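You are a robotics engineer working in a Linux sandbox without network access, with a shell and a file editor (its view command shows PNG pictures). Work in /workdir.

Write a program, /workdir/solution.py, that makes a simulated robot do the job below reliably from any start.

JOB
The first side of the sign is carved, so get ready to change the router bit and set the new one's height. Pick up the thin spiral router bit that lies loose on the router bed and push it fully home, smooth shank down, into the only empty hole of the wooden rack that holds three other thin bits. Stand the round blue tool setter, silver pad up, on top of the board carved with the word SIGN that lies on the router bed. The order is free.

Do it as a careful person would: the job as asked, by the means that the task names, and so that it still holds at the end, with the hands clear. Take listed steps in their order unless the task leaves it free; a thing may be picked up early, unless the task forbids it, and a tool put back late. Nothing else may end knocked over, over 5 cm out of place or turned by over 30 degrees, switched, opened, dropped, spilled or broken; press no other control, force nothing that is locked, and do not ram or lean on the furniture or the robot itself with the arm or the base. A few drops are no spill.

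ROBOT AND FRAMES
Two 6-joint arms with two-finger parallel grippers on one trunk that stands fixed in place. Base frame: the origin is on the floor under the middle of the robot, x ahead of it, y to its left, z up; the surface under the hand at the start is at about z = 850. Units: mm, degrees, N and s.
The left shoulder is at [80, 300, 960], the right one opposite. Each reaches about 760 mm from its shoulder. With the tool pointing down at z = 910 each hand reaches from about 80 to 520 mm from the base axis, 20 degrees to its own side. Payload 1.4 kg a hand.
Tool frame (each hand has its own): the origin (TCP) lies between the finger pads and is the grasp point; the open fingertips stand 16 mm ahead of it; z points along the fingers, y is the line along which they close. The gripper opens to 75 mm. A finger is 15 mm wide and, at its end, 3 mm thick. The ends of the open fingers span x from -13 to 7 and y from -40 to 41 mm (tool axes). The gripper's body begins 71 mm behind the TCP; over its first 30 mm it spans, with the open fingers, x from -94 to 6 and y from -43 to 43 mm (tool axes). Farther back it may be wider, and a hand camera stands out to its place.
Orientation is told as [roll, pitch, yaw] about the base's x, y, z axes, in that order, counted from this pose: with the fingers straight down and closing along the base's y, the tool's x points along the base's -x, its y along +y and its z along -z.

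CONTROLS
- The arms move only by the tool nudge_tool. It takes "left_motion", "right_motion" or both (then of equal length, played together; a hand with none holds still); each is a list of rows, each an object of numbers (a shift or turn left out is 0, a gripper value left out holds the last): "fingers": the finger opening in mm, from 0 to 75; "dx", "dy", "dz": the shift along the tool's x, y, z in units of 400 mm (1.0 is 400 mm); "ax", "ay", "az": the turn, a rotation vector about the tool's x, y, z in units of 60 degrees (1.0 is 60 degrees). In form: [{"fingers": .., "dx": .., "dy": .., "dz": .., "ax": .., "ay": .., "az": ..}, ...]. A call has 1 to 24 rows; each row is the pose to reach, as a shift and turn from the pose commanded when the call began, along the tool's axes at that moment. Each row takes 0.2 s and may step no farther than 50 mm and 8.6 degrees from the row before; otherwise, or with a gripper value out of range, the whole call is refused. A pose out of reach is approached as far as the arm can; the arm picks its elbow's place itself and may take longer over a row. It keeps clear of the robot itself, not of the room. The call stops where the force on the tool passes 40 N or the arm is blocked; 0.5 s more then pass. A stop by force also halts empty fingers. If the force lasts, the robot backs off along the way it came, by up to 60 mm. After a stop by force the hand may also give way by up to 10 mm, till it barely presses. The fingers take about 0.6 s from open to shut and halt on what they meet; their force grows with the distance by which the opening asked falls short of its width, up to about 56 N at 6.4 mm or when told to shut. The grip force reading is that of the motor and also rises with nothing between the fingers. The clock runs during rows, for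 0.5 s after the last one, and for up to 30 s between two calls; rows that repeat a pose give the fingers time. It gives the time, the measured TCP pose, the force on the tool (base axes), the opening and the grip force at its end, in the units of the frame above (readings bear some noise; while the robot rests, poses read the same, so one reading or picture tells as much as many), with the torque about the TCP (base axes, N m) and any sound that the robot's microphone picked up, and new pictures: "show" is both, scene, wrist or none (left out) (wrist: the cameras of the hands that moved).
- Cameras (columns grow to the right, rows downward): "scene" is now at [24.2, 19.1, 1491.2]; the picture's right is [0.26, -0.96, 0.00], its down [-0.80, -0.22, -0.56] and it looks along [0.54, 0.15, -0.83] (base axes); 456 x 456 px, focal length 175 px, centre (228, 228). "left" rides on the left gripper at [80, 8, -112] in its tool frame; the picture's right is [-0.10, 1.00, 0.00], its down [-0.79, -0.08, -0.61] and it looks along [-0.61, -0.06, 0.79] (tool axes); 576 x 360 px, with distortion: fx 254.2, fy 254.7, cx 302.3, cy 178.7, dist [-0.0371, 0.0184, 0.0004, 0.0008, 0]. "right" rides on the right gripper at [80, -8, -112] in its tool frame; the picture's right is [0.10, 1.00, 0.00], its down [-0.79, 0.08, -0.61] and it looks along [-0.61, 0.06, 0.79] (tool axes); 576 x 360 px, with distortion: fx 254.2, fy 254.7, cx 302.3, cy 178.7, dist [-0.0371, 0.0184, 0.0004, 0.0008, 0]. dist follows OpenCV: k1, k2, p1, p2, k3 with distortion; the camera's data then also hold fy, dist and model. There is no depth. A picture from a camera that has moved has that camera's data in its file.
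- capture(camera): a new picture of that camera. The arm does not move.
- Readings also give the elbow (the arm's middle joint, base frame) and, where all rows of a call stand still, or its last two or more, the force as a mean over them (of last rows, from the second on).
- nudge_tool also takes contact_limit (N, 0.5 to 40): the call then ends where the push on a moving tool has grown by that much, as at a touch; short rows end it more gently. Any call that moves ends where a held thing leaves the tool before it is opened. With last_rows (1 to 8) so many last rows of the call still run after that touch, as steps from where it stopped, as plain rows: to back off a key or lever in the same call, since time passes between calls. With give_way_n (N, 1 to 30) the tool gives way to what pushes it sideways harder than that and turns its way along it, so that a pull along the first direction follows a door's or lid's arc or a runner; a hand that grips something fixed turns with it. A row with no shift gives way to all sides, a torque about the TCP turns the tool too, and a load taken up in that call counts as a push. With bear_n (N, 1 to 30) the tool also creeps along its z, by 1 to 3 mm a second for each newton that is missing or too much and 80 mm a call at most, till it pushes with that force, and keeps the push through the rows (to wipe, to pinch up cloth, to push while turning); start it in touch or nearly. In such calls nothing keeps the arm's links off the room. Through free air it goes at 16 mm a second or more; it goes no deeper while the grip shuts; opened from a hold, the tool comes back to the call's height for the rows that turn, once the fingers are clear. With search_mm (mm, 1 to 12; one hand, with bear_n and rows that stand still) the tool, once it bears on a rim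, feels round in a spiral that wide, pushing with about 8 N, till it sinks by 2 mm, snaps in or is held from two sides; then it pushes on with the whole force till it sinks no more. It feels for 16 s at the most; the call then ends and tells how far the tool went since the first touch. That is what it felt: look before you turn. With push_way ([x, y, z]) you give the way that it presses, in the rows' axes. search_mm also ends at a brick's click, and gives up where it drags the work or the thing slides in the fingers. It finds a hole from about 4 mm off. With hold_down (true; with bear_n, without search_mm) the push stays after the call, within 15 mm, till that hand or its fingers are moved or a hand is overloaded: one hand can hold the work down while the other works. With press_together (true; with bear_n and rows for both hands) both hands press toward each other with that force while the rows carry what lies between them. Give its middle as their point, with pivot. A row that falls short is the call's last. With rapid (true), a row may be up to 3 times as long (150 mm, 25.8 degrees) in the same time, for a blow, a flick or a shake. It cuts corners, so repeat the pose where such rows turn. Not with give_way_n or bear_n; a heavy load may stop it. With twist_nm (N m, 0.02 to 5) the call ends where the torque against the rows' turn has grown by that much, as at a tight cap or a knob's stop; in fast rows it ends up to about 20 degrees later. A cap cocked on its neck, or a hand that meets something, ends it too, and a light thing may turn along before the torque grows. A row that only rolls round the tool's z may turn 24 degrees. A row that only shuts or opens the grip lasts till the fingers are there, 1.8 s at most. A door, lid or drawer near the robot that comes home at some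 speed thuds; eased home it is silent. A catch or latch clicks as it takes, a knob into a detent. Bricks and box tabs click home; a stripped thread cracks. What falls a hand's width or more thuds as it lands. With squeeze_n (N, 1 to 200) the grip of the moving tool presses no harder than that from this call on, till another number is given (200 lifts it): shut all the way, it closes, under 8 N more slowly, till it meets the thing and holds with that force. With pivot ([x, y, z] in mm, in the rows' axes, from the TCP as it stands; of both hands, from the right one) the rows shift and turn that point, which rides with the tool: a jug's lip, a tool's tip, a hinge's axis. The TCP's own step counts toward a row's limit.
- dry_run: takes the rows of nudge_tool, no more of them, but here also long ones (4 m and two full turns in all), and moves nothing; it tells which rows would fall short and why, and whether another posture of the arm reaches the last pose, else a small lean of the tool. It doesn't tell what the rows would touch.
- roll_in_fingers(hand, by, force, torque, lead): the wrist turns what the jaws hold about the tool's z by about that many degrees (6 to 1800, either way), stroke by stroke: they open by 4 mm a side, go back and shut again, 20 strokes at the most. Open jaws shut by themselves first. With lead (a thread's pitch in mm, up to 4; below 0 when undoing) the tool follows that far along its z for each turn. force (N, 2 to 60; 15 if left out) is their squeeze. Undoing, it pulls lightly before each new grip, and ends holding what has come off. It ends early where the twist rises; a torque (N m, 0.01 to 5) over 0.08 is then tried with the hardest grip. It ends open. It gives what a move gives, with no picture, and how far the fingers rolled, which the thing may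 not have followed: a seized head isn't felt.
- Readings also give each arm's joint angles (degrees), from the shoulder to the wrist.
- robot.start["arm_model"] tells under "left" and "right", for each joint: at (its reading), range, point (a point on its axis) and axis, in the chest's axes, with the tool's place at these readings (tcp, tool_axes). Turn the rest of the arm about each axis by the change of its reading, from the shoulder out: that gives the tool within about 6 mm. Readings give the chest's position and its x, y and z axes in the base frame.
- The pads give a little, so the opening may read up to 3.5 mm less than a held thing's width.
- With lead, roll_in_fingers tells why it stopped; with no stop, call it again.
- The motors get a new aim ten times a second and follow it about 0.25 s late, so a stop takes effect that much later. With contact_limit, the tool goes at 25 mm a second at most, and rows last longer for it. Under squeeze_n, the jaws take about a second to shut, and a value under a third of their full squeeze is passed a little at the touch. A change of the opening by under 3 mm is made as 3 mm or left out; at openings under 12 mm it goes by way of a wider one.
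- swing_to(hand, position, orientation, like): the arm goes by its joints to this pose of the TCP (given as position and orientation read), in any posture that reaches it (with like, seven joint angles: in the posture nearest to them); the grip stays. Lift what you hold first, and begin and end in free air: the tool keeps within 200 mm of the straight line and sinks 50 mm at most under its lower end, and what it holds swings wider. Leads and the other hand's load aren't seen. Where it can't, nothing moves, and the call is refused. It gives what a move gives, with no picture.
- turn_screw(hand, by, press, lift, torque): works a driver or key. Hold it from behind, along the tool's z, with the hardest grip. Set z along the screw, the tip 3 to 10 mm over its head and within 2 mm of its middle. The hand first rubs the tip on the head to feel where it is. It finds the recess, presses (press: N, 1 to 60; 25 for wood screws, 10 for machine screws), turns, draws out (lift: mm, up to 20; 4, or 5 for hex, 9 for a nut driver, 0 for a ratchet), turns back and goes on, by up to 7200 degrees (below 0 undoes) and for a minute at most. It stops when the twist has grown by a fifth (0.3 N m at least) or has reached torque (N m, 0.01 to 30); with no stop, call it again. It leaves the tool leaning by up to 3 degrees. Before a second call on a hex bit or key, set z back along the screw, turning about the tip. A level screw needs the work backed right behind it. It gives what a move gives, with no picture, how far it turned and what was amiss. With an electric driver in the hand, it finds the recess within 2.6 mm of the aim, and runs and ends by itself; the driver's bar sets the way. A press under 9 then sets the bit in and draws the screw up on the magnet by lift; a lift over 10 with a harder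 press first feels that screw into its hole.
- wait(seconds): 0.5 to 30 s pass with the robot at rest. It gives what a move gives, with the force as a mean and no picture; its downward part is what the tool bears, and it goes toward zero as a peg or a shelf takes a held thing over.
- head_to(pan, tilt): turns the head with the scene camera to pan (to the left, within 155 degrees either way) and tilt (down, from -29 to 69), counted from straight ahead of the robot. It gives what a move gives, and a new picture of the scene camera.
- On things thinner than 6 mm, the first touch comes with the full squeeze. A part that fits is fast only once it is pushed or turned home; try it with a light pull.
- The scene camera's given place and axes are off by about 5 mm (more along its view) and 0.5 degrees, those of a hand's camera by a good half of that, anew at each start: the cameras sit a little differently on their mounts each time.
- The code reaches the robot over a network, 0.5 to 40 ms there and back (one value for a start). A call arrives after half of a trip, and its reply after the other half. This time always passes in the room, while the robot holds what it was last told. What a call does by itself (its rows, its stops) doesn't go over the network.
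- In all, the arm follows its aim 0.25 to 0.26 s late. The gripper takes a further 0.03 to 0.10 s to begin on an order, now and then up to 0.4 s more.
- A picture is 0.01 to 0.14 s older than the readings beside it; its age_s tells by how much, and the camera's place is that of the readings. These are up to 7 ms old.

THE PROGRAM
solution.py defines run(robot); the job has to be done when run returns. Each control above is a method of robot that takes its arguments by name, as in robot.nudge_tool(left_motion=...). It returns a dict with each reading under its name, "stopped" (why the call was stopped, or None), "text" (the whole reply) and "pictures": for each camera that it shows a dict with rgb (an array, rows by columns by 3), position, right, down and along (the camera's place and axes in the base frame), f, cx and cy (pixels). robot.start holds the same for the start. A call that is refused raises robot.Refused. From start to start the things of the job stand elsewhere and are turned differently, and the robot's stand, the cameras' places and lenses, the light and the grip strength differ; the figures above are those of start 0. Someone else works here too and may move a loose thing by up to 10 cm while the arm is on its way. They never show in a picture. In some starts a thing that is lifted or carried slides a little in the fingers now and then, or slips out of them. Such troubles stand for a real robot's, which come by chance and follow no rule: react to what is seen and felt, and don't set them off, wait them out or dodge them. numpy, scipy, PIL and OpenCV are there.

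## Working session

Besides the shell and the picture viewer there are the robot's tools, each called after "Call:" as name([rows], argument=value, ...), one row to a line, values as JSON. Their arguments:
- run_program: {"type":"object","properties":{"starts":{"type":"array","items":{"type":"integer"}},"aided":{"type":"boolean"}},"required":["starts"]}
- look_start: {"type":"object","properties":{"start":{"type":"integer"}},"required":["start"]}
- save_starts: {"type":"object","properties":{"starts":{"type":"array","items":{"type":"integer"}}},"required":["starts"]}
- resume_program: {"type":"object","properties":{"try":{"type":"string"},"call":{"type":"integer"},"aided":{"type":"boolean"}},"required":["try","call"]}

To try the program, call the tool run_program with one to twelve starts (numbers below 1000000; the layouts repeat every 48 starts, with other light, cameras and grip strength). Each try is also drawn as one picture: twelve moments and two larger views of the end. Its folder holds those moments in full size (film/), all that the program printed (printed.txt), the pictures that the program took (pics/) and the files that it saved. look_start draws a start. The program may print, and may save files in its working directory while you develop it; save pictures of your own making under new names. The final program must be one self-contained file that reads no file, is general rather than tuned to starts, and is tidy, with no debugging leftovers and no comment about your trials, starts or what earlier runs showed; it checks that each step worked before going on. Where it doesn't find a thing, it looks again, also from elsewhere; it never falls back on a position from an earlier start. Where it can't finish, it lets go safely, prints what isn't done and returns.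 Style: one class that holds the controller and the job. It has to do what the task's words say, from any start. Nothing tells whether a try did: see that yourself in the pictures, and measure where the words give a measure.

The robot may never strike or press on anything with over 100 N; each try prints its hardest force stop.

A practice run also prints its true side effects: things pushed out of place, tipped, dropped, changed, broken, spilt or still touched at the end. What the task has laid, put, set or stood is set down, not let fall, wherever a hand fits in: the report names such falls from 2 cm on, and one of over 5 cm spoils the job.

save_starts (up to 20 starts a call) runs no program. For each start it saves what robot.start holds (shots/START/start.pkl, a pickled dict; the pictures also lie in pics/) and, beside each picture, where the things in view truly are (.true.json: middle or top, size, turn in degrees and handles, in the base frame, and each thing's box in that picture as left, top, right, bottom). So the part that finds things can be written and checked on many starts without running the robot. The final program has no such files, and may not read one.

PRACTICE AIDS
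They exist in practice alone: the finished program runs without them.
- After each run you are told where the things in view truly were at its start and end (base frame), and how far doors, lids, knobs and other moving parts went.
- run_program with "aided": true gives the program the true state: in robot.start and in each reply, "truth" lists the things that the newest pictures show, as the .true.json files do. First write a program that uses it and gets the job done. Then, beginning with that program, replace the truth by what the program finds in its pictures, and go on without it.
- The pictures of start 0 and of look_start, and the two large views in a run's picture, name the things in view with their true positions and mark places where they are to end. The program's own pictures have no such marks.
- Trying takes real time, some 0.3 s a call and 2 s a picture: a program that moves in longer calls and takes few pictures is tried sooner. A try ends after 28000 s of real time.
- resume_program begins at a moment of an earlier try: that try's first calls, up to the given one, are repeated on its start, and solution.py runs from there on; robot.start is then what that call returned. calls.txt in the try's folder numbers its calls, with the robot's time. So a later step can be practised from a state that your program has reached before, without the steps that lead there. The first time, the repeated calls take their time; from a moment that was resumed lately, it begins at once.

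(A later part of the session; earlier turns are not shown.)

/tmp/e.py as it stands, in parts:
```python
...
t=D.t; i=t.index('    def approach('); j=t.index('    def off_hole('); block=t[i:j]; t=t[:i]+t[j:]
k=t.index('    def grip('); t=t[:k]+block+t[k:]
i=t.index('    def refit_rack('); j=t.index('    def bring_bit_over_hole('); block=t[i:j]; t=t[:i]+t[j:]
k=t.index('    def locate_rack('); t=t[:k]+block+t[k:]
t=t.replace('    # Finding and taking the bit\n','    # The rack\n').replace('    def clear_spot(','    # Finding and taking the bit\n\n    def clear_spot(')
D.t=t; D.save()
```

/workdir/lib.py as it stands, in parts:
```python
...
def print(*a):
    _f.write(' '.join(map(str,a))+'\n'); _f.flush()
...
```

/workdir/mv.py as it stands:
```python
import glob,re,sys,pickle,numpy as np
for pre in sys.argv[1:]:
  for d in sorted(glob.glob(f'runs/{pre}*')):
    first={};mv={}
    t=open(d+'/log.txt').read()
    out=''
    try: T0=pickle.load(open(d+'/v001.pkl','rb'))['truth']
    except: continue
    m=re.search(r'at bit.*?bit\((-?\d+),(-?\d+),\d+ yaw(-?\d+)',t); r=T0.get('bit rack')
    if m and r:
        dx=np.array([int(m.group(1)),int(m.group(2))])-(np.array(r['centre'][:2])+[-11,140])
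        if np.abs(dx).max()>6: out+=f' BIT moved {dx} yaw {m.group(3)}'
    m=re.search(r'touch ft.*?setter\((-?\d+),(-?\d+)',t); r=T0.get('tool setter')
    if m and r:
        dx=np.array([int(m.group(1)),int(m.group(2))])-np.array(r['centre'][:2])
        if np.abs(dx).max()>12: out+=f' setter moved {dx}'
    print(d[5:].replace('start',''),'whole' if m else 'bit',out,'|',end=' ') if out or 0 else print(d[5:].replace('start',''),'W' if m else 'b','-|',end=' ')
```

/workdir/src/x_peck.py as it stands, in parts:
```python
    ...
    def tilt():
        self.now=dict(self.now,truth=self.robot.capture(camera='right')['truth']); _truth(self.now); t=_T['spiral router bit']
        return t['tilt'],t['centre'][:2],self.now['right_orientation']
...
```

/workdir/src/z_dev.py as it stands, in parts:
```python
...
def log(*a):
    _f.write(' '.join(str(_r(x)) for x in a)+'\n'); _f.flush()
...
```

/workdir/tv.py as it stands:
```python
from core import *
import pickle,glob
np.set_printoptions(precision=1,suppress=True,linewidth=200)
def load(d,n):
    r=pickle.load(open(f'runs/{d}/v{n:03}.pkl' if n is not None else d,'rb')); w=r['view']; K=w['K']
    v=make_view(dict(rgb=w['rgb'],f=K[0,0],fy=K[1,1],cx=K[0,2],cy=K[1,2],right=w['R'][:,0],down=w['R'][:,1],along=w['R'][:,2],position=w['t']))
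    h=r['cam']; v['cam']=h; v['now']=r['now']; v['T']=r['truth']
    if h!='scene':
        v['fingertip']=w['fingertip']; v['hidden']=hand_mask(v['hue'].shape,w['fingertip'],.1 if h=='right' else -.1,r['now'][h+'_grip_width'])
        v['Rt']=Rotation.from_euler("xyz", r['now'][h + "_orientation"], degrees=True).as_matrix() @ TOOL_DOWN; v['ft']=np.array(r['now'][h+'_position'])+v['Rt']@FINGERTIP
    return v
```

```bash
cd /workdir; cat src/a_vision.py src/c_arm.py
```

```text
"""Stands the tool setter on the carved sign and racks the loose spiral router bit.

The left hand moves the setter. The right hand pinches the bit by its flutes, rests it across the rack's top with the
flutes out over the edge, takes them deep between the fingers, turns the bit upright and feels it into the empty hole.

The arms are soft and their readings are off, so things are placed by sight against the fingertips, and heights are
found by touch. Units are mm and degrees, in the base frame unless said otherwise.
"""
from itertools import product

import cv2
import numpy as np
from scipy.optimize import least_squares
from scipy.spatial.transform import Rotation
from scipy.special import ndtr

UP = np.array([0.0, 0.0, 1.0])

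# The things of the job
BED = 850.0  # height of the router bed
SIGN = np.array([221.0, 192.0, 12.0])
SETTER_RINGS = np.array([[27.0, 0.0], [27.0, 9.0], [21.0, 16.0], [17.0, 20.0]])  # radius and height of its steps
RACK = np.array([122.0, 40.0, 20.0])
SLOTS = np.array([-42.0, -14.0, 14.0, 42.0])  # the holes along the rack
HOLE_RADIUS = 2.0
BIT_LENGTH, BIT_RADIUS = 38.0, 1.6
BIT_OUT = 22.0  # how far a bit that is home stands out of the rack
FLUTE_PITCHES = np.array([4.6, 5.2])
UNSEEN_END = 2.8  # how much too short a bit looks along its axis, at a grazing angle
WIDTHS = {"setter": (40.0, 60.0), "bit": (0.6, 4.5)}  # the openings that tell that a thing is held

# The robot
TOOL_DOWN = np.diag([-1.0, 1.0, -1.0])
JOINTS = [0, 1, 3, 4, 5, 6]
JOINT_MARGIN = np.array([5.0, 5.0, 19.0, 4.0, 5.0, 5.0])
FINGERTIP = np.array([5.6, 0.0, 16.0])  # in the tool's axes
CAMERA_CORNER = np.array([97.0, 0.0, -99.0])
PARKING = {"left": ([170.0, 470.0, 1000.0], 60.0), "right": ([190.0, -460.0, 1000.0], -55.0)}  # place and heading

# The handling
CLEAR_HEIGHT = BED + 85.0
PICK_LEAN = 38.0  # the tool's lean from straight down as it takes the bit
PINCH_AT = 7.0  # from the bit's fluted end
OVERHANG = 14.0  # of the flutes, as the bit rests across the rack
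EASED_GRIP = 15.0  # newtons with which the bit can turn in the fingers
PECKS = 24


def unit(v):
    return np.asarray(v, float) / np.linalg.norm(v)


def turn(vector):
    """Rotation matrix of a rotation vector in degrees."""
    return Rotation.from_rotvec(np.array(vector, float), degrees=True).as_matrix()


def turn_of(matrix):
    return Rotation.from_matrix(matrix).as_rotvec(degrees=True)


def blur(image, sigma):
    return cv2.GaussianBlur(image, (0, 0), sigma)


def make_view(picture):
    """A picture freed of distortion, with its lens K, axes R and place t."""
    K = np.array([[picture["f"], 0, picture["cx"]], [0, picture.get("fy", picture["f"]), picture["cy"]], [0, 0, 1.0]])
    rgb = np.asarray(picture["rgb"], np.float32)
    if "dist" in picture:
        maps = cv2.initUndistortRectifyMap(K, np.array(picture["dist"], float), None, K, rgb.shape[1::-1], cv2.CV_32FC1)
        rgb = cv2.remap(rgb, *maps, cv2.INTER_CUBIC, borderMode=cv2.BORDER_REPLICATE).clip(0, 255)
    R = Rotation.from_matrix(np.array([picture["right"], picture["down"], picture["along"]], float).T).as_matrix()
    soft = blur(rgb, 1.0)
    chroma = soft[..., 0] - soft[..., 2]
    hue = (soft[..., 1] - soft[..., 2]) / np.maximum(chroma, 1)
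    wood = (chroma > 0.3 * soft[..., 0]) & (chroma > 25) & (hue > 0.35) & (hue < 0.85)
    return dict(rgb=rgb, K=K, R=R, t=np.array(picture["position"], float), hue=hue, wood=wood, hidden=np.zeros_like(wood))


def project(view, points):
    p = (np.asarray(points, float) - view["t"]) @ view["R"] @ view["K"].T
    return p[..., :2] / np.maximum(p[..., 2:], 1e-3)


def rays(view, pixels):
    pixels = np.asarray(pixels, float)
    return np.concatenate([pixels, np.ones_like(pixels[..., :1])], -1) @ np.linalg.inv(view["K"]).T @ view["R"].T


def on_level(view, pixels, z):
    d = rays(view, pixels)
    return view["t"] + d * (z - view["t"][2]) / np.minimum(d[..., 2:], -1e-3)


def plan(view, image, z, centre, half, step, yaw=0.0):
    """The image as seen from above on the level z, and the place of each of its cells."""
    k = np.arange(-half, half + step / 2, step)
    grid = np.stack([*np.meshgrid(k, k), np.zeros((len(k), len(k)))], -1) @ turn(UP * yaw).T + [centre[0], centre[1], z]
    uv = project(view, grid).astype(np.float32)
    return cv2.remap(image.astype(np.float32), uv, None, cv2.INTER_LINEAR), grid


def find_boards(view, size, tint, centre, half, seen=0.6):
    """Boards of this size whose wood is yellower (tint 1) or redder (tint -1) than all round them.

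    Gives (contrast, middle of the top, yaw of the long side), the clearest first."""
    if view["wood"].sum() < 500:
        return []
    step, rim = max(2.0, size[1] / 25), 14.0
    weight = cv2.erode((view["wood"] & ~view["hidden"]).astype(np.float32), np.ones((3, 3)))
    value = np.clip(tint * (view["hue"] - np.median(view["hue"][view["wood"]])), -0.1, 0.1) * weight
    layers = np.dstack([value, weight])
    found = []
    for yaw in range(0, 180, 5):
        top, grid = plan(view, layers, BED + 0.75 * size[2], centre, half + size[0] / 2 + 2 * rim, step, yaw)

        def box(length, width, x, y):
            mean = cv2.blur(top, (int(length / step) | 1, int(width / step) | 1))
            mean = np.roll(mean, (-round(y / step), -round(x / step)), (0, 1))
            return mean[..., 0] / np.maximum(mean[..., 1], 0.05), mean[..., 1]

        inside, share = box(size[0], size[1], 0, 0)
        sides = [box(rim, size[1], s * (size[0] + rim + 8) / 2, 0) for s in (-1, 1)]
        sides += [box(size[0], rim, 0, s * (size[1] + rim + 8) / 2) for s in (-1, 1)]
        steps = np.array([np.where(part > 0.25, inside - outside, 0.0) for outside, part in sides])
        score = (steps.min(0) + steps.mean(0)) / 2 * np.clip((share - seen) / 0.1, 0, 1)
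        score[np.linalg.norm(grid[..., :2] - centre[:2], axis=-1) > half] = 0
        peaks = (score == cv2.dilate(score, np.ones((9, 9)))) & (score > 0.008)
        found += [(float(s), np.array([p[0], p[1], BED + size[2]]), float(yaw)) for s, p in zip(score[peaks], grid[peaks])]
    boards = []
    for board in sorted(found, key=lambda b: -b[0]):
        if all(np.linalg.norm(board[1] - other[1]) > 0.6 * size[0] for other in boards):
            boards.append(board)
    return boards


def darkness(view, size=13):
    """How much darker than the wood round them thin things are, from 0 to 1."""
    level = view["rgb"][..., 0] + view["rgb"][..., 1]
    shape = cv2.getStructuringElement(cv2.MORPH_ELLIPSE, (size, size))
    ground = blur(cv2.morphologyEx(blur(level, 1.0), cv2.MORPH_CLOSE, shape), 1.0)
    return 1 - level / np.maximum(ground, 20)


def segment_distance(points, a, b):
    along = np.clip((points - a) @ (b - a) / max((b - a) @ (b - a), 1e-9), 0, 1)
    return np.linalg.norm(points - a - along[:, None] * (b - a), axis=1)


def explain(columns, values):
    """What is left of the values after the best mix of the columns, and that mix."""
    A = np.array(columns).T
    mix = np.linalg.solve(A.T @ A + 1e-3 * np.eye(A.shape[1]), A.T @ values)
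    return values - A @ mix, mix


def fit_board(view, size, middle, axes, slots=(), filled=None):
    """Fits a board's outline to the picture, and the holes at these slots along it with the bits that stand in them.

    middle and axes are a guess of the top's middle and the board's axes; filled tells which holes hold a bit, if that
    is known. Gives the fitted pose, how dark each hole is and how much of a bit stands in each."""
    rgb, K, hidden = view["rgb"], view["K"], view["hidden"]
    dark = darkness(view)
    chroma = rgb[..., 0] - rgb[..., 2]
    wood = cv2.morphologyEx(view["wood"].astype(np.uint8), cv2.MORPH_CLOSE, np.ones((9, 9)))
    usable = ~hidden & (cv2.erode(wood, np.ones((3, 3))) > 0)
    if usable.sum() < 2000:
        return None
    tint = (rgb[..., 1] - rgb[..., 2] - np.median(view["hue"][usable]) * chroma) / np.median(chroma[usable])
    ring = np.array([[1, 1, 0], [-1, 1, 0], [-1, -1, 0], [1, -1, 0]]) * size / 2
    faces = [ring] + [np.array([p, p - size[2] * UP, q - size[2] * UP, q]) for p, q in zip(ring, np.roll(ring, -1, 0))]
    slots = np.outer(slots, [1, 0, 0])
    pose = lambda x: (middle + x[:3], turn(x[3:]) @ axes)

    def pixels_near(x, outlines, width, mask):
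        origin, R = pose(x)
        canvas = np.zeros(mask.shape, np.uint8)
        for outline in outlines:
            line = np.round(project(view, origin + outline @ R.T)).clip(-2000, 2000).astype(np.int32)
            cv2.polylines(canvas, [line], True, 1, int(width))
        v, u = np.nonzero((canvas > 0) & mask)
        return np.column_stack([u, v]).astype(float), (v, u)

    def face_columns(x, uv, shown, sigma):
        origin, R = pose(x)
        ramp = (uv - uv.mean(0)) / 100
        columns = [np.ones(len(uv)), ramp[:, 0], ramp[:, 1]]
        for face in shown:
            quad = project(view, origin + face @ R.T)
            edge = np.roll(quad, -1, 0) - quad
            normal = np.column_stack([edge[:, 1], -edge[:, 0]]) / (np.linalg.norm(edge, axis=1)[:, None] + 1e-9)
            c = ndtr((uv @ normal.T - (quad * normal).sum(1)) / sigma)
            cover = np.maximum(c[:, 0] + c[:, 2] - 1, 0) * np.maximum(c[:, 1] + c[:, 3] - 1, 0)
            columns += [cover] + ([cover * ramp[:, 0], cover * ramp[:, 1]] if face is ring else [])
        return columns

    def bit_columns(x, uv, sigma, filled):
        origin, R = pose(x)
        eye, d = (view["t"] - origin) @ R, rays(view, uv) @ R
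        flat = eye[:2] - d[:, :2] * eye[2] / np.minimum(d[:, 2:], -1e-3)
        soft = sigma * np.linalg.norm(eye) / K[0, 0]
        cover = lambda r, radius: ndtr((radius - r) / soft) - ndtr((-radius - r) / soft)
        columns = [np.ones(len(uv))]
        for slot, has_bit in zip(slots[:, :2], filled):
            lower = cover(np.linalg.norm(flat - slot, axis=1), HOLE_RADIUS)
            columns.append(lower)
            for height in (7, 14, 20) if has_bit else ():
                end = eye[:2] + (slot - eye[:2]) * eye[2] / (eye[2] - height)
                upper = np.maximum(cover(segment_distance(flat, slot, end), 1.5), lower)
                columns.append(upper - lower)
                lower = upper
        return columns

    x, mix, every = np.zeros(6), np.zeros((0, 4)), [True] * len(slots)
    holds = every if filled is None else filled
    for sigma in (5.0, 2.5, 2.0, 1.1, 1.1):
        origin, R = pose(x)
        with_bits = len(slots) > 0 and sigma <= 2
        shown = [f for f in faces if np.cross(f[1] - f[0], f[2] - f[1]) @ ((view["t"] - origin) @ R - f[0]) > 0]
        extra = np.sqrt(max(sigma ** 2 - 1.0, 0.2))
        share = np.maximum(blur(usable.astype(np.float32), extra), 1e-3)
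        edge_uv, edge_at = pixels_near(x, shown, 4 * sigma + 6, usable)
        stems = [np.array([s, s + UP * BIT_OUT * has_bit]) for s, has_bit in zip(slots, holds)]
        stem_uv, stem_at = pixels_near(x, stems, 4 * sigma + 10, ~hidden)
        if len(edge_uv) < 300 or len(stem_uv) < 15 * len(slots):
            return None
        thin = max(1, int(sigma))
        edge_uv, edge_value = edge_uv[::thin], (blur(tint * usable, extra) / share)[edge_at][::thin]
        stem_value = blur(dark, extra)[stem_at]
        crease_uv, crease_at = pixels_near(x, [face[[0, 3]] for face in shown if face is not ring], 3 * sigma + 4, usable)
        light = blur(rgb[..., 0], extra)[crease_at] / np.median(rgb[..., 0][usable])

        def misfit(x):
            parts = [explain(face_columns(x, edge_uv, shown, sigma), edge_value)[0] / 0.03]
            if with_bits:
                parts.append(explain(bit_columns(x, stem_uv, sigma, holds), stem_value)[0] / 0.12)
            if with_bits and len(light) > 50:
                parts.append(explain(face_columns(x, crease_uv, shown, sigma), light)[0] / 0.1)
            return np.concatenate(parts + [x[2:5] / ([6.0, 3.0, 3.0] if sigma <= 2 else [2.0, 0.7, 0.7])])

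        x = least_squares(lambda y: misfit(y - 100), x + 100, diff_step=2e-4, max_nfev=12, xtol=1e-4).x - 100
        if with_bits:
            probe_uv, probe_at = pixels_near(x, [np.array([s, s + UP * BIT_OUT]) for s in slots], 14, ~hidden)
            if len(probe_uv) < 60:
                return None
            mix = explain(bit_columns(x, probe_uv, sigma, every), blur(dark, extra)[probe_at])[1][1:].reshape(-1, 4)
            if filled is None:
                holds = list(mix[:, 1:3].mean(1) > 0.2)
    origin, R = pose(x)
    contrast = explain(face_columns(x, edge_uv, shown, sigma), edge_value)[1][3]
    return dict(middle=origin, axes=R, holes=mix[:, 0], stems=mix[:, 1:3].mean(1), tint=contrast)


def as_board(middle, yaw):
    return dict(middle=middle, axes=turn(UP * yaw))


def levelling(board):
    """The turn that takes the error of the arm's readings out of a view, told from a board that lies level."""
    return turn(np.degrees(np.cross(board["axes"][:, 2], UP)))


def tool_axes(heading, lean, roll=0.0):
    """The tool leaning toward a heading, with its camera behind and below (roll 0) or on top (roll 180)."""
    return Rotation.from_euler("ZYZ", [heading, -lean, roll], degrees=True).as_matrix() @ TOOL_DOWN


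def level(heading):
    return np.array([np.cos(np.radians(heading)), np.sin(np.radians(heading)), 0.0])


def heading_of(v):
    return float(np.degrees(np.arctan2(v[1], v[0])))


def lean_of(held):
    """The lean of the tool at which a rod with these ends, in the tool's axes, lies level."""
    return float(np.degrees(np.arctan2(held[1, 2] - held[0, 2], held[0, 0] - held[1, 0])))


def arm_model(start, hand):
    m, chest = start["arm_model"][hand], np.array(start["chest position"], float)
    pick = lambda key: np.array(m[key], float)[JOINTS]
    return dict(at=pick("at"), low=pick("range")[:, 0] + JOINT_MARGIN, high=pick("range")[:, 1] - JOINT_MARGIN.clip(0, 5),
                point=pick("point") + chest, axis=np.array([unit(a) for a in pick("axis")]), tcp=np.array(m["tcp"]) + chest,
                R=Rotation.from_matrix(np.array(m["tool_axes"]).T).as_matrix())


def forward(arm, q):
    """Place and axes of the tool at these joint angles, and its Jacobian."""
    R, t, points, axes = np.eye(3), np.zeros(3), [], []
    for point, axis, r in zip(arm["point"], arm["axis"], turn(arm["axis"] * (q - arm["at"])[:, None])):
        points.append(R @ point + t)
        axes.append(R @ axis)
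        t, R = t + R @ (point - r @ point), R @ r
    p = R @ arm["tcp"] + t
    return p, R @ arm["R"], np.vstack([np.cross(axes, p - np.array(points)).T, 200 * np.array(axes).T])


def inverse(arm, p, R, q=None):
    """Joint angles that bring the tool to this pose, or None."""
    q = np.array(arm["at"] if q is None else q, float)
    for _ in range(40):
        at, axes, J = forward(arm, q)
        error = np.r_[p - at, 200 * np.radians(turn_of(R @ axes.T))]
        if np.linalg.norm(error) < 0.2:
            return q
        step = np.degrees(np.linalg.solve(J.T @ J + 100 * np.eye(6), J.T @ error))
        q = np.clip(q + step * min(1, 25 / np.abs(step).max()), arm["low"], arm["high"])
    return None
```

```bash
cd /workdir; cat src/b_vision.py; python3 mv.py 047
```

```text
def find_wedge(view, guess, top, left, right):
    """How well a finger's dark wedge matches near this pixel, and the pixel of its tip.

    top is half the width of the tip, and left and right are the slopes of its sides."""
    v, u = np.mgrid[-8:(27 if left == right else 13), -20:21]
    wedge = ndtr((top + left * v + u) / 0.9) * ndtr((top + right * v - u) / 0.9) * ndtr(v / 0.9)
    u0, v0 = np.round(guess).astype(int) - [20 + 16, 8 + 16]
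    light = view["rgb"][v0:v0 + len(v) + 32, u0:u0 + 73, 0]
    match = cv2.matchTemplate(np.ascontiguousarray(light), -wedge.astype(np.float32), cv2.TM_CCOEFF_NORMED)
    _, score, _, at = cv2.minMaxLoc(cv2.resize(match, None, fx=5, fy=5, interpolation=cv2.INTER_CUBIC))
    return score, (np.array(at) - 2) / 5 + [u0 + 20, v0 + 8]


def range_fingertips(view, tips):
    """How well the open fingers' tips are seen near these places, and how far their middle is from the camera."""
    left, right = project(view, tips)
    scores, pixels = zip(find_wedge(view, left, 2.2, 0.78, 0.22), find_wedge(view, right, 2.2, 0.22, 0.78))
    sights = rays(view, pixels)
    depths = np.linalg.lstsq((sights * [[-1], [1]]).T, tips[1] - tips[0], rcond=None)[0]
    return min(scores), np.linalg.norm(depths @ sights) / 2


def hand_mask(shape, tip, slope, opening):
    """The part of a hand camera's picture that the gripper covers; slope is that of the line along which it closes."""
    w = opening
    finger = np.array([[0.88 * w - 4, -3], [0.93 * w + 6, -3], [1.05 * w + 15, 24], [1.6 * w + 74, 96], [1.8 * w + 86, 122],
                       [1.8 * w + 86, 260], [0.8 * w - 4, 260]])
    body = np.array([[-125, 116], [125, 116], [190, 160], [190, 260], [-190, 260], [-190, 160]], float)
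    mask = np.zeros(shape, np.uint8)
    for part, rise in ((finger, 0.9 * w * slope), (finger * [-1, 1], -0.9 * w * slope), (body, 0)):
        cv2.fillPoly(mask, [np.round(part + tip + [0, rise]).astype(np.int32)], 1)
    return mask > 0


def find_front_edge(view, z, centre, half):
    """Where the bed's light top meets its darker front face: a point of that edge and the heading across it."""
    layers = np.dstack([np.log(view["rgb"][..., 0] + view["rgb"][..., 1] + 10), view["wood"] & ~view["hidden"]])
    step = max(1.0, half / 80)
    best = (0.15, None)
    for yaw in np.arange(-15, 15.1, 1.0):
        top, grid = plan(view, layers, z, centre, half, step, yaw)
        good = cv2.erode((top[..., 1] > 0.99).astype(np.uint8), np.ones((1, 7)))[:, 2:-2]
        rise = np.clip(top[:, 4:, 0] - top[:, :-4, 0], -0.2, 1.0) * good
        score = blur(rise.sum(0)[None] / np.maximum(good.sum(0), 0.4 * len(top)), 1.0)[0]
        i = int(np.argmax(score))
        if score[i] > best[0]:
            best = (score[i], (grid[len(grid) // 2, i + 2], float(yaw)))
    return best[1]


def blueness(view):
    soft = blur(view["rgb"], 0.8)
    return (soft[..., 2] - soft[..., 0]) / (soft[..., 2] + soft[..., 0] + 10)


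def find_blue_spots(view, centre, half):
    """Places on the bed with something dark and bluish of about the setter's size and wood round it, the likeliest first."""
    top, grid = plan(view, np.dstack([blueness(view), view["wood"], view["rgb"][..., 0] + 1]), BED + 12, centre, half, 4.0)
    radius = 4.0 * np.hypot(*np.mgrid[-14:15, -14:15])
    mean = lambda part: cv2.filter2D(top, -1, part / part.sum())
    inside, round_it = mean(radius < 22), mean((radius > 42) & (radius < 56))
    dark = np.clip(1.2 - inside[..., 2] / np.maximum(round_it[..., 2], 1), 0.2, 1)
    score = (inside - round_it)[..., 0] * dark * np.clip(2 * round_it[..., 1] - 0.6, 0, 1) * (inside[..., 1] < 0.65)
    peaks = (score == cv2.dilate(score, np.ones((15, 15)))) & (score > 0.04)
    return list(grid[peaks][np.argsort(-score[peaks])] - 12 * UP)


def fit_setter(view, foot):
    """Fits the setter's outline to where the wood's colour ends: its foot, and the share of the outline that fits."""
    shape = np.array([level(a) * radius + UP * z for a in range(0, 360, 6) for radius, z in SETTER_RINGS])
    layers = np.dstack([blur(view["rgb"][..., 0] - view["rgb"][..., 2], 0.7), view["hidden"]]).astype(np.float32)
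    for span in (14, 10, 7, 5, 4, 3):
        rim = shape[cv2.convexHull(project(view, foot + shape).astype(np.float32), returnPoints=False)[:, 0]]
        uv = project(view, foot + rim)
        along = np.roll(uv, -1, 0) - np.roll(uv, 1, 0)
        out = along[:, ::-1] * [1, -1] / np.linalg.norm(along, axis=1)[:, None]
        steps = np.arange(-span - 1, span + 1.1, 0.25)
        cuts = cv2.remap(layers, (uv[:, None] + out[:, None] * steps[:, None]).astype(np.float32), None, cv2.INTER_LINEAR)
        rise = (cuts[:, 8:, 0] - cuts[:, :-8, 0]) * (cuts[:, 8:, 1] == 0)
        clear = rise.max(1) > max(5.0, 0.4 * np.median(rise.max(1)))
        if clear.sum() < 20:
            return foot, 0.0
        edge = uv + out * steps[4 + rise.argmax(1), None]
        misfit = lambda p: np.r_[((project(view, p + rim) - edge) * out).sum(1)[clear], 0.1 * (p[2] - BED)]
        foot = least_squares(misfit, foot, loss="cauchy", f_scale=span / 4).x
    return foot, float((np.abs(misfit(foot)[:-1]) < 1.2).sum() / len(rim))


def find_setter(view, least_fit=0.55):
    """The middle of the foot of a blue disc of the setter's shape with its grey pad up, or None."""
    blue = blueness(view)
    bluish = cv2.morphologyEx(((blue > -0.03) & ~view["hidden"]).astype(np.uint8), cv2.MORPH_CLOSE, np.ones((5, 5)))
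    count, labels, stats, _ = cv2.connectedComponentsWithStats(cv2.morphologyEx(bluish, cv2.MORPH_OPEN, np.ones((3, 3))))
    best = (least_fit, None)
    for i in range(1, count):
        middle = stats[i, :2] + stats[i, 2:4] / 2
        guess = on_level(view, middle, BED + 9) - 9 * UP
        size = stats[i, 2:4].max() / (2 * SETTER_RINGS[0, 0] * view["K"][0, 0] / np.linalg.norm(guess - view["t"]))
        if stats[i, 4] < 100 or not 0.55 < size < 1.8:
            continue
        tint = np.percentile(blue[labels == i], 80)
        foot, fit = fit_setter(view, guess) if tint > 0.06 else (None, 0.0)
        if fit > best[0] and abs(foot[2] - BED) < 45:
            pad = project(view, foot + SETTER_RINGS[-1, 1] * UP + [8 * level(a) for a in range(0, 360, 30)])
            if np.median(cv2.remap(blue, pad[None].astype(np.float32), None, cv2.INTER_LINEAR)) < tint - 0.05:
                best = (fit, foot)
    return best[1]


def steel(view, size):
    """Like darkness, but also high where a thin thing glints."""
    chroma = blur(view["rgb"][..., 0] - view["rgb"][..., 2], 0.6)
    shape = cv2.getStructuringElement(cv2.MORPH_ELLIPSE, (size, size))
    ground = blur(cv2.morphologyEx(blur(chroma, 1.0), cv2.MORPH_CLOSE, shape), 1.0)
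    return np.maximum(darkness(view, size), 0.9 - chroma / np.maximum(ground, 10))


def find_bits(view, z):
    """Thin steel rods of the bit's size that lie alone on the level z, the clearest first: (one end, other end)."""
    mark = blur(steel(view, 15), 0.7)
    count, labels, stats, _ = cv2.connectedComponentsWithStats(((mark > 0.2) & ~view["hidden"]).astype(np.uint8))
    found = []
    for i in range(1, count):
        if not 20 <= stats[i, 4] <= 1200:
            continue
        blob = (labels == i).astype(np.uint8)
        strength = np.percentile(mark[blob > 0], 85)
        pixels = np.argwhere((blob > 0) & (mark > 0.5 * strength))[:, ::-1]
        rim = cv2.dilate(blob, np.ones((11, 11))) > cv2.dilate(blob, np.ones((7, 7)))
        bed = rim & view["wood"] & ~view["hidden"]
        if len(pixels) < 15 or blob[[1, -2]].any() or blob[:, [1, -2]].any() or bed.sum() < 0.7 * rim.sum():
            continue
        if abs(view["hue"][bed].mean() - np.median(view["hue"][view["wood"]])) > 0.032:
            continue
        middle = pixels.mean(0)
        axes = np.linalg.svd(pixels - middle, full_matrices=False)[2]
        along, width = (pixels - middle) @ axes[0], 3.5 * ((pixels - middle) @ axes[1]).std()
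        sight = unit(rays(view, middle))
        expected = 2 * BIT_RADIUS * view["K"][0, 0] * max(-sight[2], 0.05) / (view["t"][2] - z)
        trim = 0.5 * expected * np.hypot(*sight[:2]) * abs(axes[0, 1]) - 0.3
        ends = on_level(view, middle + np.outer([along.min() + trim, along.max() - trim], axes[0]), z + BIT_RADIUS)
        length = np.linalg.norm(ends[1] - ends[0])
        clear = strength * np.exp(-((length - BIT_LENGTH) * -sight[2] / 11) ** 2)
        if clear > 0.25 and 24 < length < 58 and width < 1.25 * expected + 2.2 and expected > 1.8 and sight[2] < -0.2:
            found.append((clear, ends))
    return [ends for _, ends in sorted(found, key=lambda f: -f[0])]


def flutes_first(view, ends, length=BIT_LENGTH):
    """Above zero if the bit between these ends ripples at the flutes' pitch toward the first, else below zero."""
    a, b = project(view, ends)
    along, ripple = np.arange(0, 14.1, 0.25), []
    across = np.arange(-5, 5.1, 0.5)[:, None, None] * unit(b - a)[::-1] * [1, -1]
    trend = np.vander(along, 3)
    waves = np.hanning(len(along) + 16)[8:-8, None] * np.exp(2j * np.pi * along[:, None] / FLUTE_PITCHES)
    for start in (1.5, length - 15.5):
        uv = project(view, ends[0] + np.outer(start + along, ends[1] - ends[0]) / length) + across
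        strip = cv2.remap(view["rgb"], uv.astype(np.float32), None, cv2.INTER_CUBIC)
        matt = strip[..., 0] - np.maximum(strip[..., 2] - np.median(strip[[0, -1], :, 2]), 0)
        ripple.append(np.linalg.norm((matt - matt @ trend @ np.linalg.pinv(trend)) @ waves))
    return float(np.log(ripple[0] / ripple[1]))


def trace_rod(view, a, b, spread, slant):
    """Finds a dark rod that lies about on the line from pixel a to pixel b: the pixels of its two ends, or None."""
    layers = blur(view["rgb"] @ np.float32([[1, 1], [1, 0], [0, -1]]), 0.7)
    way, steps = unit(b - a), np.arange(0, np.linalg.norm(b - a), 0.5)
    side = np.array([-way[1], way[0]])
    best = (2.0, None)
    for offset, slope in product(np.arange(-spread, spread + 0.1), np.arange(-slant, slant + 0.01, 0.03)):
        line = a + np.outer(steps, way) + np.outer(offset + slope * (steps - steps.mean()), side)
        cuts = (line + np.array([-6, 0, 6])[:, None, None] * side).astype(np.float32)
        left, rod, right = cv2.remap(layers, cuts, None, cv2.INTER_LINEAR)
        ridge = ([1.0, 0.9] - 2 * rod / np.maximum(left + right, [40, 20])).max(1)
        total = np.cumsum(np.minimum(ridge, 0.35) + 0.1 * ridge - 0.25)
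        gain = total - np.minimum.accumulate(total)
        end = int(np.argmax(gain))
        if gain[end] > best[0]:
            best = (gain[end], line[[np.argmin(total[:end + 1]), end]])
    return best[1]


def fit_end(view, end, toward, radius):
    """The pixel of the middle of a steel rod's end, to a part of a pixel, from where its outline about ends."""
    back = unit(toward - end)
    guess = end + radius * back
    uv = np.round(guess) + np.mgrid[-12:13, -12:13].reshape(2, -1).T
    uv = uv[segment_distance(uv, guess - back, guess + 5 * back) < radius + 3.5]
    pixels = view["rgb"][uv[:, 1].astype(int), uv[:, 0].astype(int)]
    chroma = (pixels[:, 0] - pixels[:, 2]) / np.percentile(pixels[:, 0] - pixels[:, 2], 80)
    ramp = (uv - guess) / 10

    def misfit(x):
        away = segment_distance(uv, guess + x[:2], guess + x[:2] + 20 * back + x[2] * back[::-1] * [1, -1])
        rod = ndtr((radius - away) / abs(x[3])) - ndtr((-radius - away) / abs(x[3]))
        return np.r_[explain([np.ones(len(uv)), ramp[:, 0], ramp[:, 1], rod], chroma)[0], [0.02, 0.02, 0.05, 0.2] * (x - [0, 0, 0, 1])]

    return guess + least_squares(lambda y: misfit(y - 100), [100, 100, 100, 101.0], diff_step=2e-4, max_nfev=30).x[:2] - 100


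def gauge_bit(view, ends, touch):
    """The ends of the bit that lies about here, with the fingertips on the bed astride it, or None.

    The camera looks along the bit at a low angle, so the bit's length tells how the camera is truly pitched."""
    ends = np.column_stack([ends[:, :2], [touch[2]] * 2])
    a, b = project(view, ends)
    pixels = trace_rod(view, a - 12 * unit(b - a), b + 12 * unit(b - a), 22, 0.27)
    if pixels is None or not 0.65 < np.linalg.norm(pixels[1] - pixels[0]) / (np.linalg.norm(b - a) + 5) < 1.35:
        return None
    radii = BIT_RADIUS * view["K"][0, 0] / ((ends - view["t"]) @ view["R"][:, 2])
    pixels = [fit_end(view, pixels[0], pixels[1], radii[0]), fit_end(view, pixels[1], pixels[0], radii[1])]
    side, best = unit(np.cross(touch - view["t"], UP)), (np.inf, None)
    for pitch in np.arange(-10, 10.01, 0.1):
        tipped = turn(side * pitch)
        found = on_level(dict(view, R=tipped @ view["R"], t=touch + tipped @ (view["t"] - touch)), pixels, touch[2] + BIT_RADIUS)
        miss = np.hypot((np.linalg.norm(found[1] - found[0]) - BIT_LENGTH) / 2, pitch / 5)
        if miss < best[0]:
            best = (miss, touch + (found - touch) @ tipped)
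    return best[1] if best[0] < 3 else None


def sideways_to_bit(view, ends):
    """The level shift across the line of sight that brings these ends onto a bit that lies near them the same way."""
    side = unit(np.cross(ends.mean(0) - view["t"], UP))
    for found in find_bits(view, BED):
        off = (found - ends).mean(0)
        if abs(unit(found[1] - found[0]) @ unit(ends[1] - ends[0])) > 0.9 and abs(off @ side) < 30 and np.linalg.norm(off) < 60:
            return side * (off @ side)
    return np.zeros(3)


def find_resting_bit(view, edge, across, up):
    """The ends of the bit that lies across a board from this point of its top's edge, told from its far end, or None."""
    edge = edge + BIT_RADIUS * up
    a, b = project(view, [edge + 3 * across, edge + BIT_LENGTH * across])
    pixels = trace_rod(view, a, b, 8, 0.27)
    if pixels is None:
        return None
    radius = BIT_RADIUS * view["K"][0, 0] / ((edge + 25 * across - view["t"]) @ view["R"][:, 2])
    sight = rays(view, fit_end(view, pixels[1], pixels[1] + a - b, radius))
    end = view["t"] + sight * ((edge - view["t"]) @ up) / (sight @ up) + UNSEEN_END * across
    return np.array([end - BIT_LENGTH * across, end]) if 17 < (end - edge) @ across < 38 else None
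047_48 W -| 047_49 whole  setter moved [-44. -87.] | 047_50 whole  setter moved [-81.   1.] | 047_51 W -| 047_52 W -| 047_54 W -| 047_55 W -| 047_56 W -| 
```

```bash
cd /workdir; sed -n 255,276p src/d_job.py; cat lg.sh; ls runs 2>/dev/null | tail -3; ls | head -60; ./lg.sh 047_start48 'sign' | cut -c1-200 | tail -12
```

```text
            log("sign seen", sign and (sign["middle"], sign["tint"], np.degrees(sign["axes"][:2, 2])), "from", expected)
            if sign is None or sign["tint"] < 0.02:
                break
            self.sign = dict(sign, middle=self.point("left") + levelling(sign) @ (sign["middle"] - self.point("left")))
            if np.linalg.norm(self.sign["middle"] - expected) < 45:
                return view, sign
        raise RuntimeError("the hand doesn't see the sign")

    def setter_is_on_sign(self):
        """Whether the setter is seen in the sign's middle, where the letters bear it level."""
        view, sign = self.see_sign()
        foot = find_setter(view)
        if foot is None:
            return False
        eye, off = (view["t"] - sign["middle"]) @ sign["axes"], (foot - sign["middle"]) @ sign["axes"]
        off = eye + (off - eye) * eye[2] / (eye[2] - off[2])
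        log("setter off the middle", off)
        rep(self, "checked", "left")
        return bool(abs(off[0]) < 25 and abs(off[1]) < 14)

    def take_setter(self, foot):
        """Comes down round the setter until the fingers touch, centres them by sight and grips it by its rim."""
#!/bin/bash
# lg.sh run from to : log with picture numbers folded in
python3 - "$@" <<'P'
import sys,re
t=open(f'/workdir/runs/{sys.argv[1]}/log.txt').read()
t=re.sub(r'  <v0*(\d+) \w+>\n',r'v\1 ',t).replace(', ',',').replace('.0,',',').replace('.0]',']')
t=re.sub(r' (rack|sign)\([^)]*yaw(180|-180) tilt0 foot850\)','',t).replace('tilt','t').replace('foot','f').replace('yaw','y')
L=t.split('\n'); a,b=(int(x) for x in sys.argv[2:4]) if len(sys.argv)>3 else (0,999)
if len(sys.argv)==3: L=[l for l in L if re.search(sys.argv[2],l)]
print('\n'.join(l[:200] for l in L[a:b]))
P
047_start54
047_start55
047_start56
cam.py
core.py
crop.py
dev.py
dips.py
e1.py
e10.py
e11.py
e12.py
e13.py
e14.py
e2.py
e3.py
e4.py
e5.py
e6.py
e7.py
e8.py
e9.py
ed.py
kin.py
last.sh
lg.sh
lib.py
mk.sh
mk2.sh
mont.py
motion.py
mv.py
old
pics
pk.py
ranges.pkl
rest.pkl
runs
shots
slit.py
sm.py
solution.py
src
start0
strips.pkl
sv.py
t1.py
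t10.py
t11.py
t12.py
t13.py
t14.py
t15.py
t16.py
t17.py
t18.py
t19.py
t2.py
t20.py
t21.py
t22.py
t23.py
t24.py
 [46s] touch ft [624.3,182.6,850.3] [-1,-32.1,-12.2] w 75.1  setter(623,185,858 y68 t0 f850) sign(537,498,856 y-120 t0 f850)
 [48s] gripped ft [627.1,190.8,851] [-0.6,-32.5,-11.5] w 52.9  setter(625,193,859 y69 t1 f850) sign(537,498,856 y-120 t0 f850)
 [52s] trouble ft [601.6,373.8,884.8] [-0.3,-31.3,7.6] w 0.0  setter(611,289,858 y82 t0 f850) sign(591,471,856 y-123 t0 f850)
v7 signs [[0.041,[610.7,480,862],55],[0.009,[482.7,273.2,862],150]] spots [[616,288,850],[712,212,850]]
v8 sign seen [[599.9,469.6,861.7],0.058,[0.24,-1.5]] from [610.7,480,862]
 [65s] checked ft [514.4,447.9,991.4] [-0.3,-21.8,18.8] w 75.1  setter(611,289,858 y82 t0 f850) sign(591,471,856 y-123 t0 f850)
 [87s] touch ft [613,289.9,863.2] [0.6,-31.9,-1.6] w 74.7  setter(611,289,858 y82 t0 f850) sign(591,471,856 y-123 t0 f850)
 [106s] touch ft [611.9,287.7,852.2] [-1,-31.5,-1] w 74.7  setter(611,289,858 y82 t0 f850) sign(591,472,856 y-123 t0 f850)
 [108s] gripped ft [612.9,295.4,851.5] [-0.2,-31.9,-0.8] w 52.5  setter(612,294,858 y82 t0 f850) sign(591,472,856 y-123 t0 f850)
 [124s] set down ft [600,466.5,865.4] [-0.2,-32.5,17.7] w 52.5  setter(600,463,870 y100 t1 f862) sign(591,472,856 y-123 t0 f850)
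v14 sign seen [[600,471.7,860.2],0.059,[-0.08,-0.82]] from [600.4,466.2,861.5]
 [130s] checked ft [508,435.6,1002.7] [-0.1,-19.3,17.7] w 74.4  setter(601,462,870 y100 t8 f857) sign(591,472,856 y-123 t0 f850)
```

```bash
cd /workdir; cat > so.py <<'P'
import re,glob,numpy as np,sys
for d in sorted(glob.glob('runs/0*_start*')):
    try: t=open(d+'/log.txt').read()
    except: continue
    if int(d.split('/')[1][:3])<int(sys.argv[1]): continue
    L=[l for l in t.split('\n') if '] checked' in l]
    S=[l for l in t.split('\n') if 'setter off the middle' in l]
    if not L: continue
    l=L[-1]
    m=re.search(r'setter\((\S+?), ?(\S+?), ?(\S+?) yaw(\S+) tilt(\S+) foot(\S+)\)',l); n=re.search(r'sign\((\S+?), ?(\S+?), ?(\S+?) yaw(\S+) ',l)
    if not m or not n: print(d,l[:200]); continue
    o=np.array([float(m[1])-float(n[1]),float(m[2])-float(n[2])]); y=np.radians(float(n[4]))
    print(d[5:],'off %5.1f %5.1f'%(o@[np.cos(y),np.sin(y)],o@[-np.sin(y),np.cos(y)]),'base',o,'tilt',m[5],m[6],'yaw',n[4],S[-1][22:] if S else '')
P
python3 so.py 30; ls runs/047_start48 runs/047_start48/film
```

```text
030_start10 off  -3.2   1.7 base [3. 2.] tilt 0 862 yaw -118 [2.93, -3.16, 0.0]
030_start11 off   0.5   0.9 base [0. 1.] tilt 0 862 yaw 27 [0.48, -0.01, -0.0]
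030_start12 off  -6.0   0.9 base [1. 6.] tilt 0 862 yaw -91 [6.76, -1.62, 0.0]
030_start13 off   0.7   6.0 base [ 1. -6.] tilt 0 862 yaw -164 [-0.88, -6.62, 0.0]
030_start14 off  -3.7   5.2 base [ 4. -5.] tilt 0 862 yaw -177 [-4.65, 5.02, 0.0]
030_start17 off -10.3  -7.1 base [  6. -11.] tilt 0 862 yaw 84 [-10.48, -2.48, 0.0]
030_start43 off  -2.2   0.2 base [ 1. -2.] tilt 0 862 yaw 121 [-2.2, 0.31, 0.0]
030_start6 off  -0.6  -2.1 base [1. 2.] tilt 0 862 yaw 170 [12.09, -2.34, 0.0]
038_start19 off  -3.1  -0.7 base [3. 1.] tilt 0 862 yaw -175 [4.52, 0.86, -0.0]
038_start23 off  -4.9   1.2 base [ 0. -5.] tilt 0 862 yaw 104 [-4.38, 3.77, 0.0]
038_start24 off  -1.2  -0.8 base [ 1. -1.] tilt 0 862 yaw 102 [-0.43, -2.53, 0.0]
038_start25 off   0.4   0.9 base [ 0. -1.] tilt 0 862 yaw -154 [1.05, -1.25, 0.0]
038_start26 off  -5.2   2.6 base [3. 5.] tilt 0 862 yaw -94 [4.83, -0.93, 0.0]
038_start27 off   2.8   4.3 base [-1. -5.] tilt 0 862 yaw -158 [-2.46, -3.59, 0.0]
039_start10 off  -1.0   4.0 base [ 4. -1.] tilt 0 862 yaw -118 [1.18, -4.92, 0.0]
039_start25 off   0.9   1.8 base [ 0. -2.] tilt 0 862 yaw -154 [0.49, -1.8, 0.0]
039_start27 off  -0.4   4.5 base [ 2. -4.] tilt 0 862 yaw -158 [-0.82, -4.68, 0.0]
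039_start28 off   9.0   5.7 base [ 7. -8.] tilt 0 862 yaw -81 [-9.48, -2.71, 0.0]
039_start30 off   4.2  -0.3 base [3. 3.] tilt 0 862 yaw 49 [4.17, -0.19, 0.0]
039_start31 off   2.6  11.8 base [ 8. -9.] tilt 8 857 yaw -126 [-0.32, -11.42, 0.0]
040_start32 off  -0.8  -3.0 base [ 1. -3.] tilt 0 862 yaw 34 [-0.05, -3.39, 0.0]
040_start33 off   0.3   1.0 base [0. 1.] tilt 0 862 yaw 16 [2.26, 0.75, 0.0]
040_start36 off   7.1   0.3 base [ 1. -7.] tilt 0 862 yaw -84 [-6.23, 2.79, 0.0]
040_start37 off  -3.8   1.6 base [4. 1.] tilt 0 862 yaw -143 [3.78, -1.79, 0.0]
040_start38 off  -6.0   1.2 base [ 6. -1.] tilt 0 862 yaw -178 [3.58, -1.43, -0.0]
040_start39 off  -3.1   4.1 base [5. 1.] tilt 0 862 yaw -116 [1.86, -4.98, 0.0]
040_start40 off   0.5   0.8 base [1. 0.] tilt 0 862 yaw -58 [-0.22, 1.51, 0.0]
040_start41 off   8.3   5.6 base [ 8. -6.] tilt 0 862 yaw -71 [-7.8, -3.25, 0.0]
043_start19 off  -4.0   0.3 base [4. 0.] tilt 0 862 yaw -175 [4.15, -0.45, 0.0]
043_start34 off  -0.5  -6.4 base [ 5. -4.] tilt 0 862 yaw 56 [0.36, -5.59, 0.0]
043_start42 off   2.3  -4.5 base [0. 5.] tilt 0 862 yaw 153 [2.09, -5.55, -0.0]
043_start44 off   7.1   6.2 base [ 8. -5.] tilt 0 862 yaw -73 [-4.99, -3.04, 0.0]
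043_start45 off   3.1   0.8 base [3. 1.] tilt 0 862 yaw 4 [3.24, 0.58, 0.0]
043_start5 off  -7.1   3.8 base [ 4. -7.] tilt 0 862 yaw 148 [-6.44, 3.46, 0.0]
047_start48 off   2.9  13.8 base [ 10. -10.] tilt 8 857 yaw -123 [-3.6, -12.33, 0.0]
047_start49 off  -1.2  -1.6 base [-2.  0.] tilt 0 862 yaw -53 [0.3, 1.34, 0.0]
047_start50 off   5.0  -0.8 base [-1.  5.] tilt 0 862 yaw 110 [3.73, -1.72, 0.0]
047_start51 off  -3.4  -2.8 base [ 2. -4.] tilt 0 862 yaw 77 [-3.25, -1.15, 0.0]
047_start52 off  -3.1  -0.3 base [-1. -3.] tilt 0 862 yaw 66 [-2.33, -0.78, 0.0]
047_start54 off  -5.8   4.1 base [ 5. -5.] tilt 0 862 yaw 170 [4.25, -3.55, 0.0]
047_start55 off   6.0  -0.1 base [0. 6.] tilt 0 862 yaw 91 [4.76, -1.29, 0.0]
047_start56 off  -2.6  -2.5 base [-3. -2.] tilt 0 862 yaw -10 [1.37, 2.95, 0.0]
runs/047_start48:
calls.txt
film
film.png
log.txt
pics
printed.txt
solution.py
v001.pkl
v002.pkl
v003.pkl
v004.pkl
v005.pkl
v006.pkl
v007.pkl
v008.pkl
v009.pkl
v010.pkl
v011.pkl
v012.pkl
v013.pkl
v014.pkl
v015.pkl
v016.pkl
v017.pkl
v018.pkl
v019.pkl
v020.pkl
v021.pkl
v022.pkl
v023.pkl
v024.pkl
v025.pkl
v026.pkl
v027.pkl
v028.pkl
v029.pkl
v030.pkl
v031.pkl
v032.pkl
v033.pkl
v034.pkl
v035.pkl
v036.pkl

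runs/047_start48/film:
00_0s.png
01_23s.png
02_45s.png
03_64s.png
04_87s.png
05_109s.png
06_138s.png
07_172s.png
08_213s.png
09_264s.png
10_326s.png
11_388s.png
```

```bash
cd /workdir; python3 - <<'P'
from tv import *
import cv2
v=load('047_start48',14); w=load('047_start48',8)
a=np.hstack([w['rgb'],v['rgb']]).astype(np.uint8)
cv2.imwrite('v/a.png',cv2.resize(a[:,:,::-1],None,fx=1.6,fy=1.6,interpolation=cv2.INTER_CUBIC))
P
./lg.sh 047_start48 0 45 | cut -c1-190; ./lg.sh 039_start31 0 30 | cut -c1-190
```

```text
v1 signs [[0.043,[550,497.2,862],60]] spots [[624,184,850],[724,208,850]]
range 0.776 143.592
v2 sign seen [[540.4,497,863.7],0.054,[-0.93,-1.3]] from [550,497.2,862]
range 0.956 144.66
v3 range 0.598 138.749
v4 setter seen [628.6,178.7,851.1] from [624,184,850]
lean 32
range 0.611 144.251
v5 over setter [626.9,182.3,852.9] from [628.6,178.7,851.1]
   press 3.0 [-0.1,8.4,6.2,2.6,0.3,6.1,3,1.8,2.3,1.8,0.5,0.1,0.1,0.2,0.4,0.4]
range 0.452 144.204
v6 at setter [625.8,184,853.1] touch [624.3,182.6,850.3]
 [46s] touch ft [624.3,182.6,850.3] [-1,-32.1,-12.2] w 75.1  setter(623,185,858 y68 t0 f850) sign(537,498,856 y-120 t0 f850)
 [48s] gripped ft [627.1,190.8,851] [-0.6,-32.5,-11.5] w 52.9  setter(625,193,859 y69 t1 f850) sign(537,498,856 y-120 t0 f850)
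TROUBLE the left arm stopped: stopped in row 7 (left hand): the held thing left the tool; the commanded pose is now the measured one
 [52s] trouble ft [601.6,373.8,884.8] [-0.3,-31.3,7.6] w 0.0  setter(611,289,858 y82 t0 f850) sign(591,471,856 y-123 t0 f850)
v7 signs [[0.041,[610.7,480,862],55],[0.009,[482.7,273.2,862],150]] spots [[616,288,850],[712,212,850]]
range 0.66 144.239
v8 sign seen [[599.9,469.6,861.7],0.058,[0.24,-1.5]] from [610.7,480,862]
setter off the middle [-145.6,-104.5,0]
 [65s] checked ft [514.4,447.9,991.4] [-0.3,-21.8,18.8] w 75.1  setter(611,289,858 y82 t0 f850) sign(591,471,856 y-123 t0 f850)
range 0.586 136.701
v9 setter seen [616.6,287.6,851.6] from [616,288,850]
lean 30
range 0.634 141.759
v10 over setter [615.5,289.9,852] from [616.6,287.6,851.6]
   press 3.0 [7.7,0.4,2.8,3.4,2.8,0.1,2.4,1.8,0.4,0.5,-0,0.5,-0.3,0.3]
range 0.806 142.941
v11 at setter [614.7,288.9,851.3] touch [613,289.9,863.2]
 [87s] touch ft [613,289.9,863.2] [0.6,-31.9,-1.6] w 74.7  setter(611,289,858 y82 t0 f850) sign(591,471,856 y-123 t0 f850)
range 0.643 142.378
v12 over setter [615.3,289.2,852.2] from [614.7,288.9,851.3]
   press 3.0 [1,4.4,6.7,0.4,0.6,4.7,1,3.8,2.3,0.4,0.9,5.5,2.8,1.1,0.2,0.2,0.3,-0]
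range 0.416 127.094
v13 at setter [614.2,290.1,852] touch [611.9,287.7,852.2]
 [106s] touch ft [611.9,287.7,852.2] [-1,-31.5,-1] w 74.7  setter(611,289,858 y82 t0 f850) sign(591,472,856 y-123 t0 f850)
 [108s] gripped ft [612.9,295.4,851.5] [-0.2,-31.9,-0.8] w 52.5  setter(612,294,858 y82 t0 f850) sign(591,472,856 y-123 t0 f850)
   press 3.0 [0.1,9.2,4.5,3.8,5.6,1,0.8,-0.2,0.6,0.3,0.5,-0.1,0.3]
aim [596.6,465,861.5]
 [124s] set down ft [600,466.5,865.4] [-0.2,-32.5,17.7] w 52.5  setter(600,463,870 y100 t1 f862) sign(591,472,856 y-123 t0 f850)
range 0.764 143.967
v14 sign seen [[600,471.7,860.2],0.059,[-0.08,-0.82]] from [600.4,466.2,861.5]
setter off the middle [-3.6,-12.33,0]
 [130s] checked ft [508,435.6,1002.7] [-0.1,-19.3,17.7] w 74.4  setter(601,462,870 y100 t8 f857) sign(591,472,856 y-123 t0 f850)
v15 rack places [[534.9,-272.8,870],[708.7,-82.1,870]]
v1 signs [[0.042,[557.8,404.2,862],55]] spots [[504,92,850],[716,132,850]]
range 0.864 150.756
v2 sign seen [[550.2,376.5,850.5],0.06,[0.38,0.88]] from [557.8,404.2,862]
range 0.97 151.461
v3 range 0.934 149.764
v4 setter seen [504,78.2,838.8] from [504,92,850]
lean 16
range 0.864 150.418
v5 over setter [503.8,79.8,843.1] from [504,78.2,838.8]
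   press 3.0 [2.6,4,1.9,1.5,3.1,3.7,3.1,3.3,0.1,0.2,0.2]
range 0.462 151.589
v6 at setter [505.4,81.9,842.8] touch [497.9,82.7,850.3]
 [40s] touch ft [497.9,82.7,850.3] [-0.3,-16,-27.3] w 74.8  setter(508,84,858 y122 t0 f850) sign(547,388,856 y-126 t0 f850)
 [42s] gripped ft [497.5,80.3,850] [-0.6,-16.1,-27.6] w 52.8  setter(505,76,858 y125 t0 f850) sign(547,388,856 y-126 t0 f850)
   press 3.0 [7.2,4.8,4.1,3.1,0.2,0.1,0.1,0.3,0.2]
aim [547.2,378,850.9]
 [55s] set down ft [547.2,378.6,862.3] [0.1,-15.7,9.6] w 52.8  setter(554,380,870 y162 t0 f862) sign(547,388,856 y-126 t0 f850)
range 0.869 151.119
v7 sign seen [[547.5,376.6,851.8],0.062,[-0.32,1.11]] from [551.1,378.7,850.9]
setter off the middle [-0.32,-11.42,0]
 [61s] checked ft [468.2,365,984] [0.1,-11.9,9.5] w 74.8  setter(555,379,870 y162 t8 f857) sign(547,388,856 y-126 t0 f850)
v8 rack places [[528.9,-362.9,870],[703.8,-169.9,870],[456.3,289.8,870]]
range 0.959 149.993
v9 rack [[537.7,-369.7,873.2],[0.47,0.62,0.59,-0.03],[0.73,0.81,0.76,0.65],-0.046]
v10 search None [[526.4,-230.1,851.6]]
v11 close look [[507.7,-228.6,851.6,545.9,-228.3,851.6]]
flutes 1.324
   press 3.0 [-0.1,2.8,1.6,3.1,2.9,2.4,3.8,2.4,2.7,0.4,0.4,0.1]
v12  [104s] at bit ft [515,-228.8,857.7] [0,-39.2,0] w 38.0  bit(519,-230,852 y90 t90 f850)
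pinch off [-5.87,2.11,1.51] length 38.112
```

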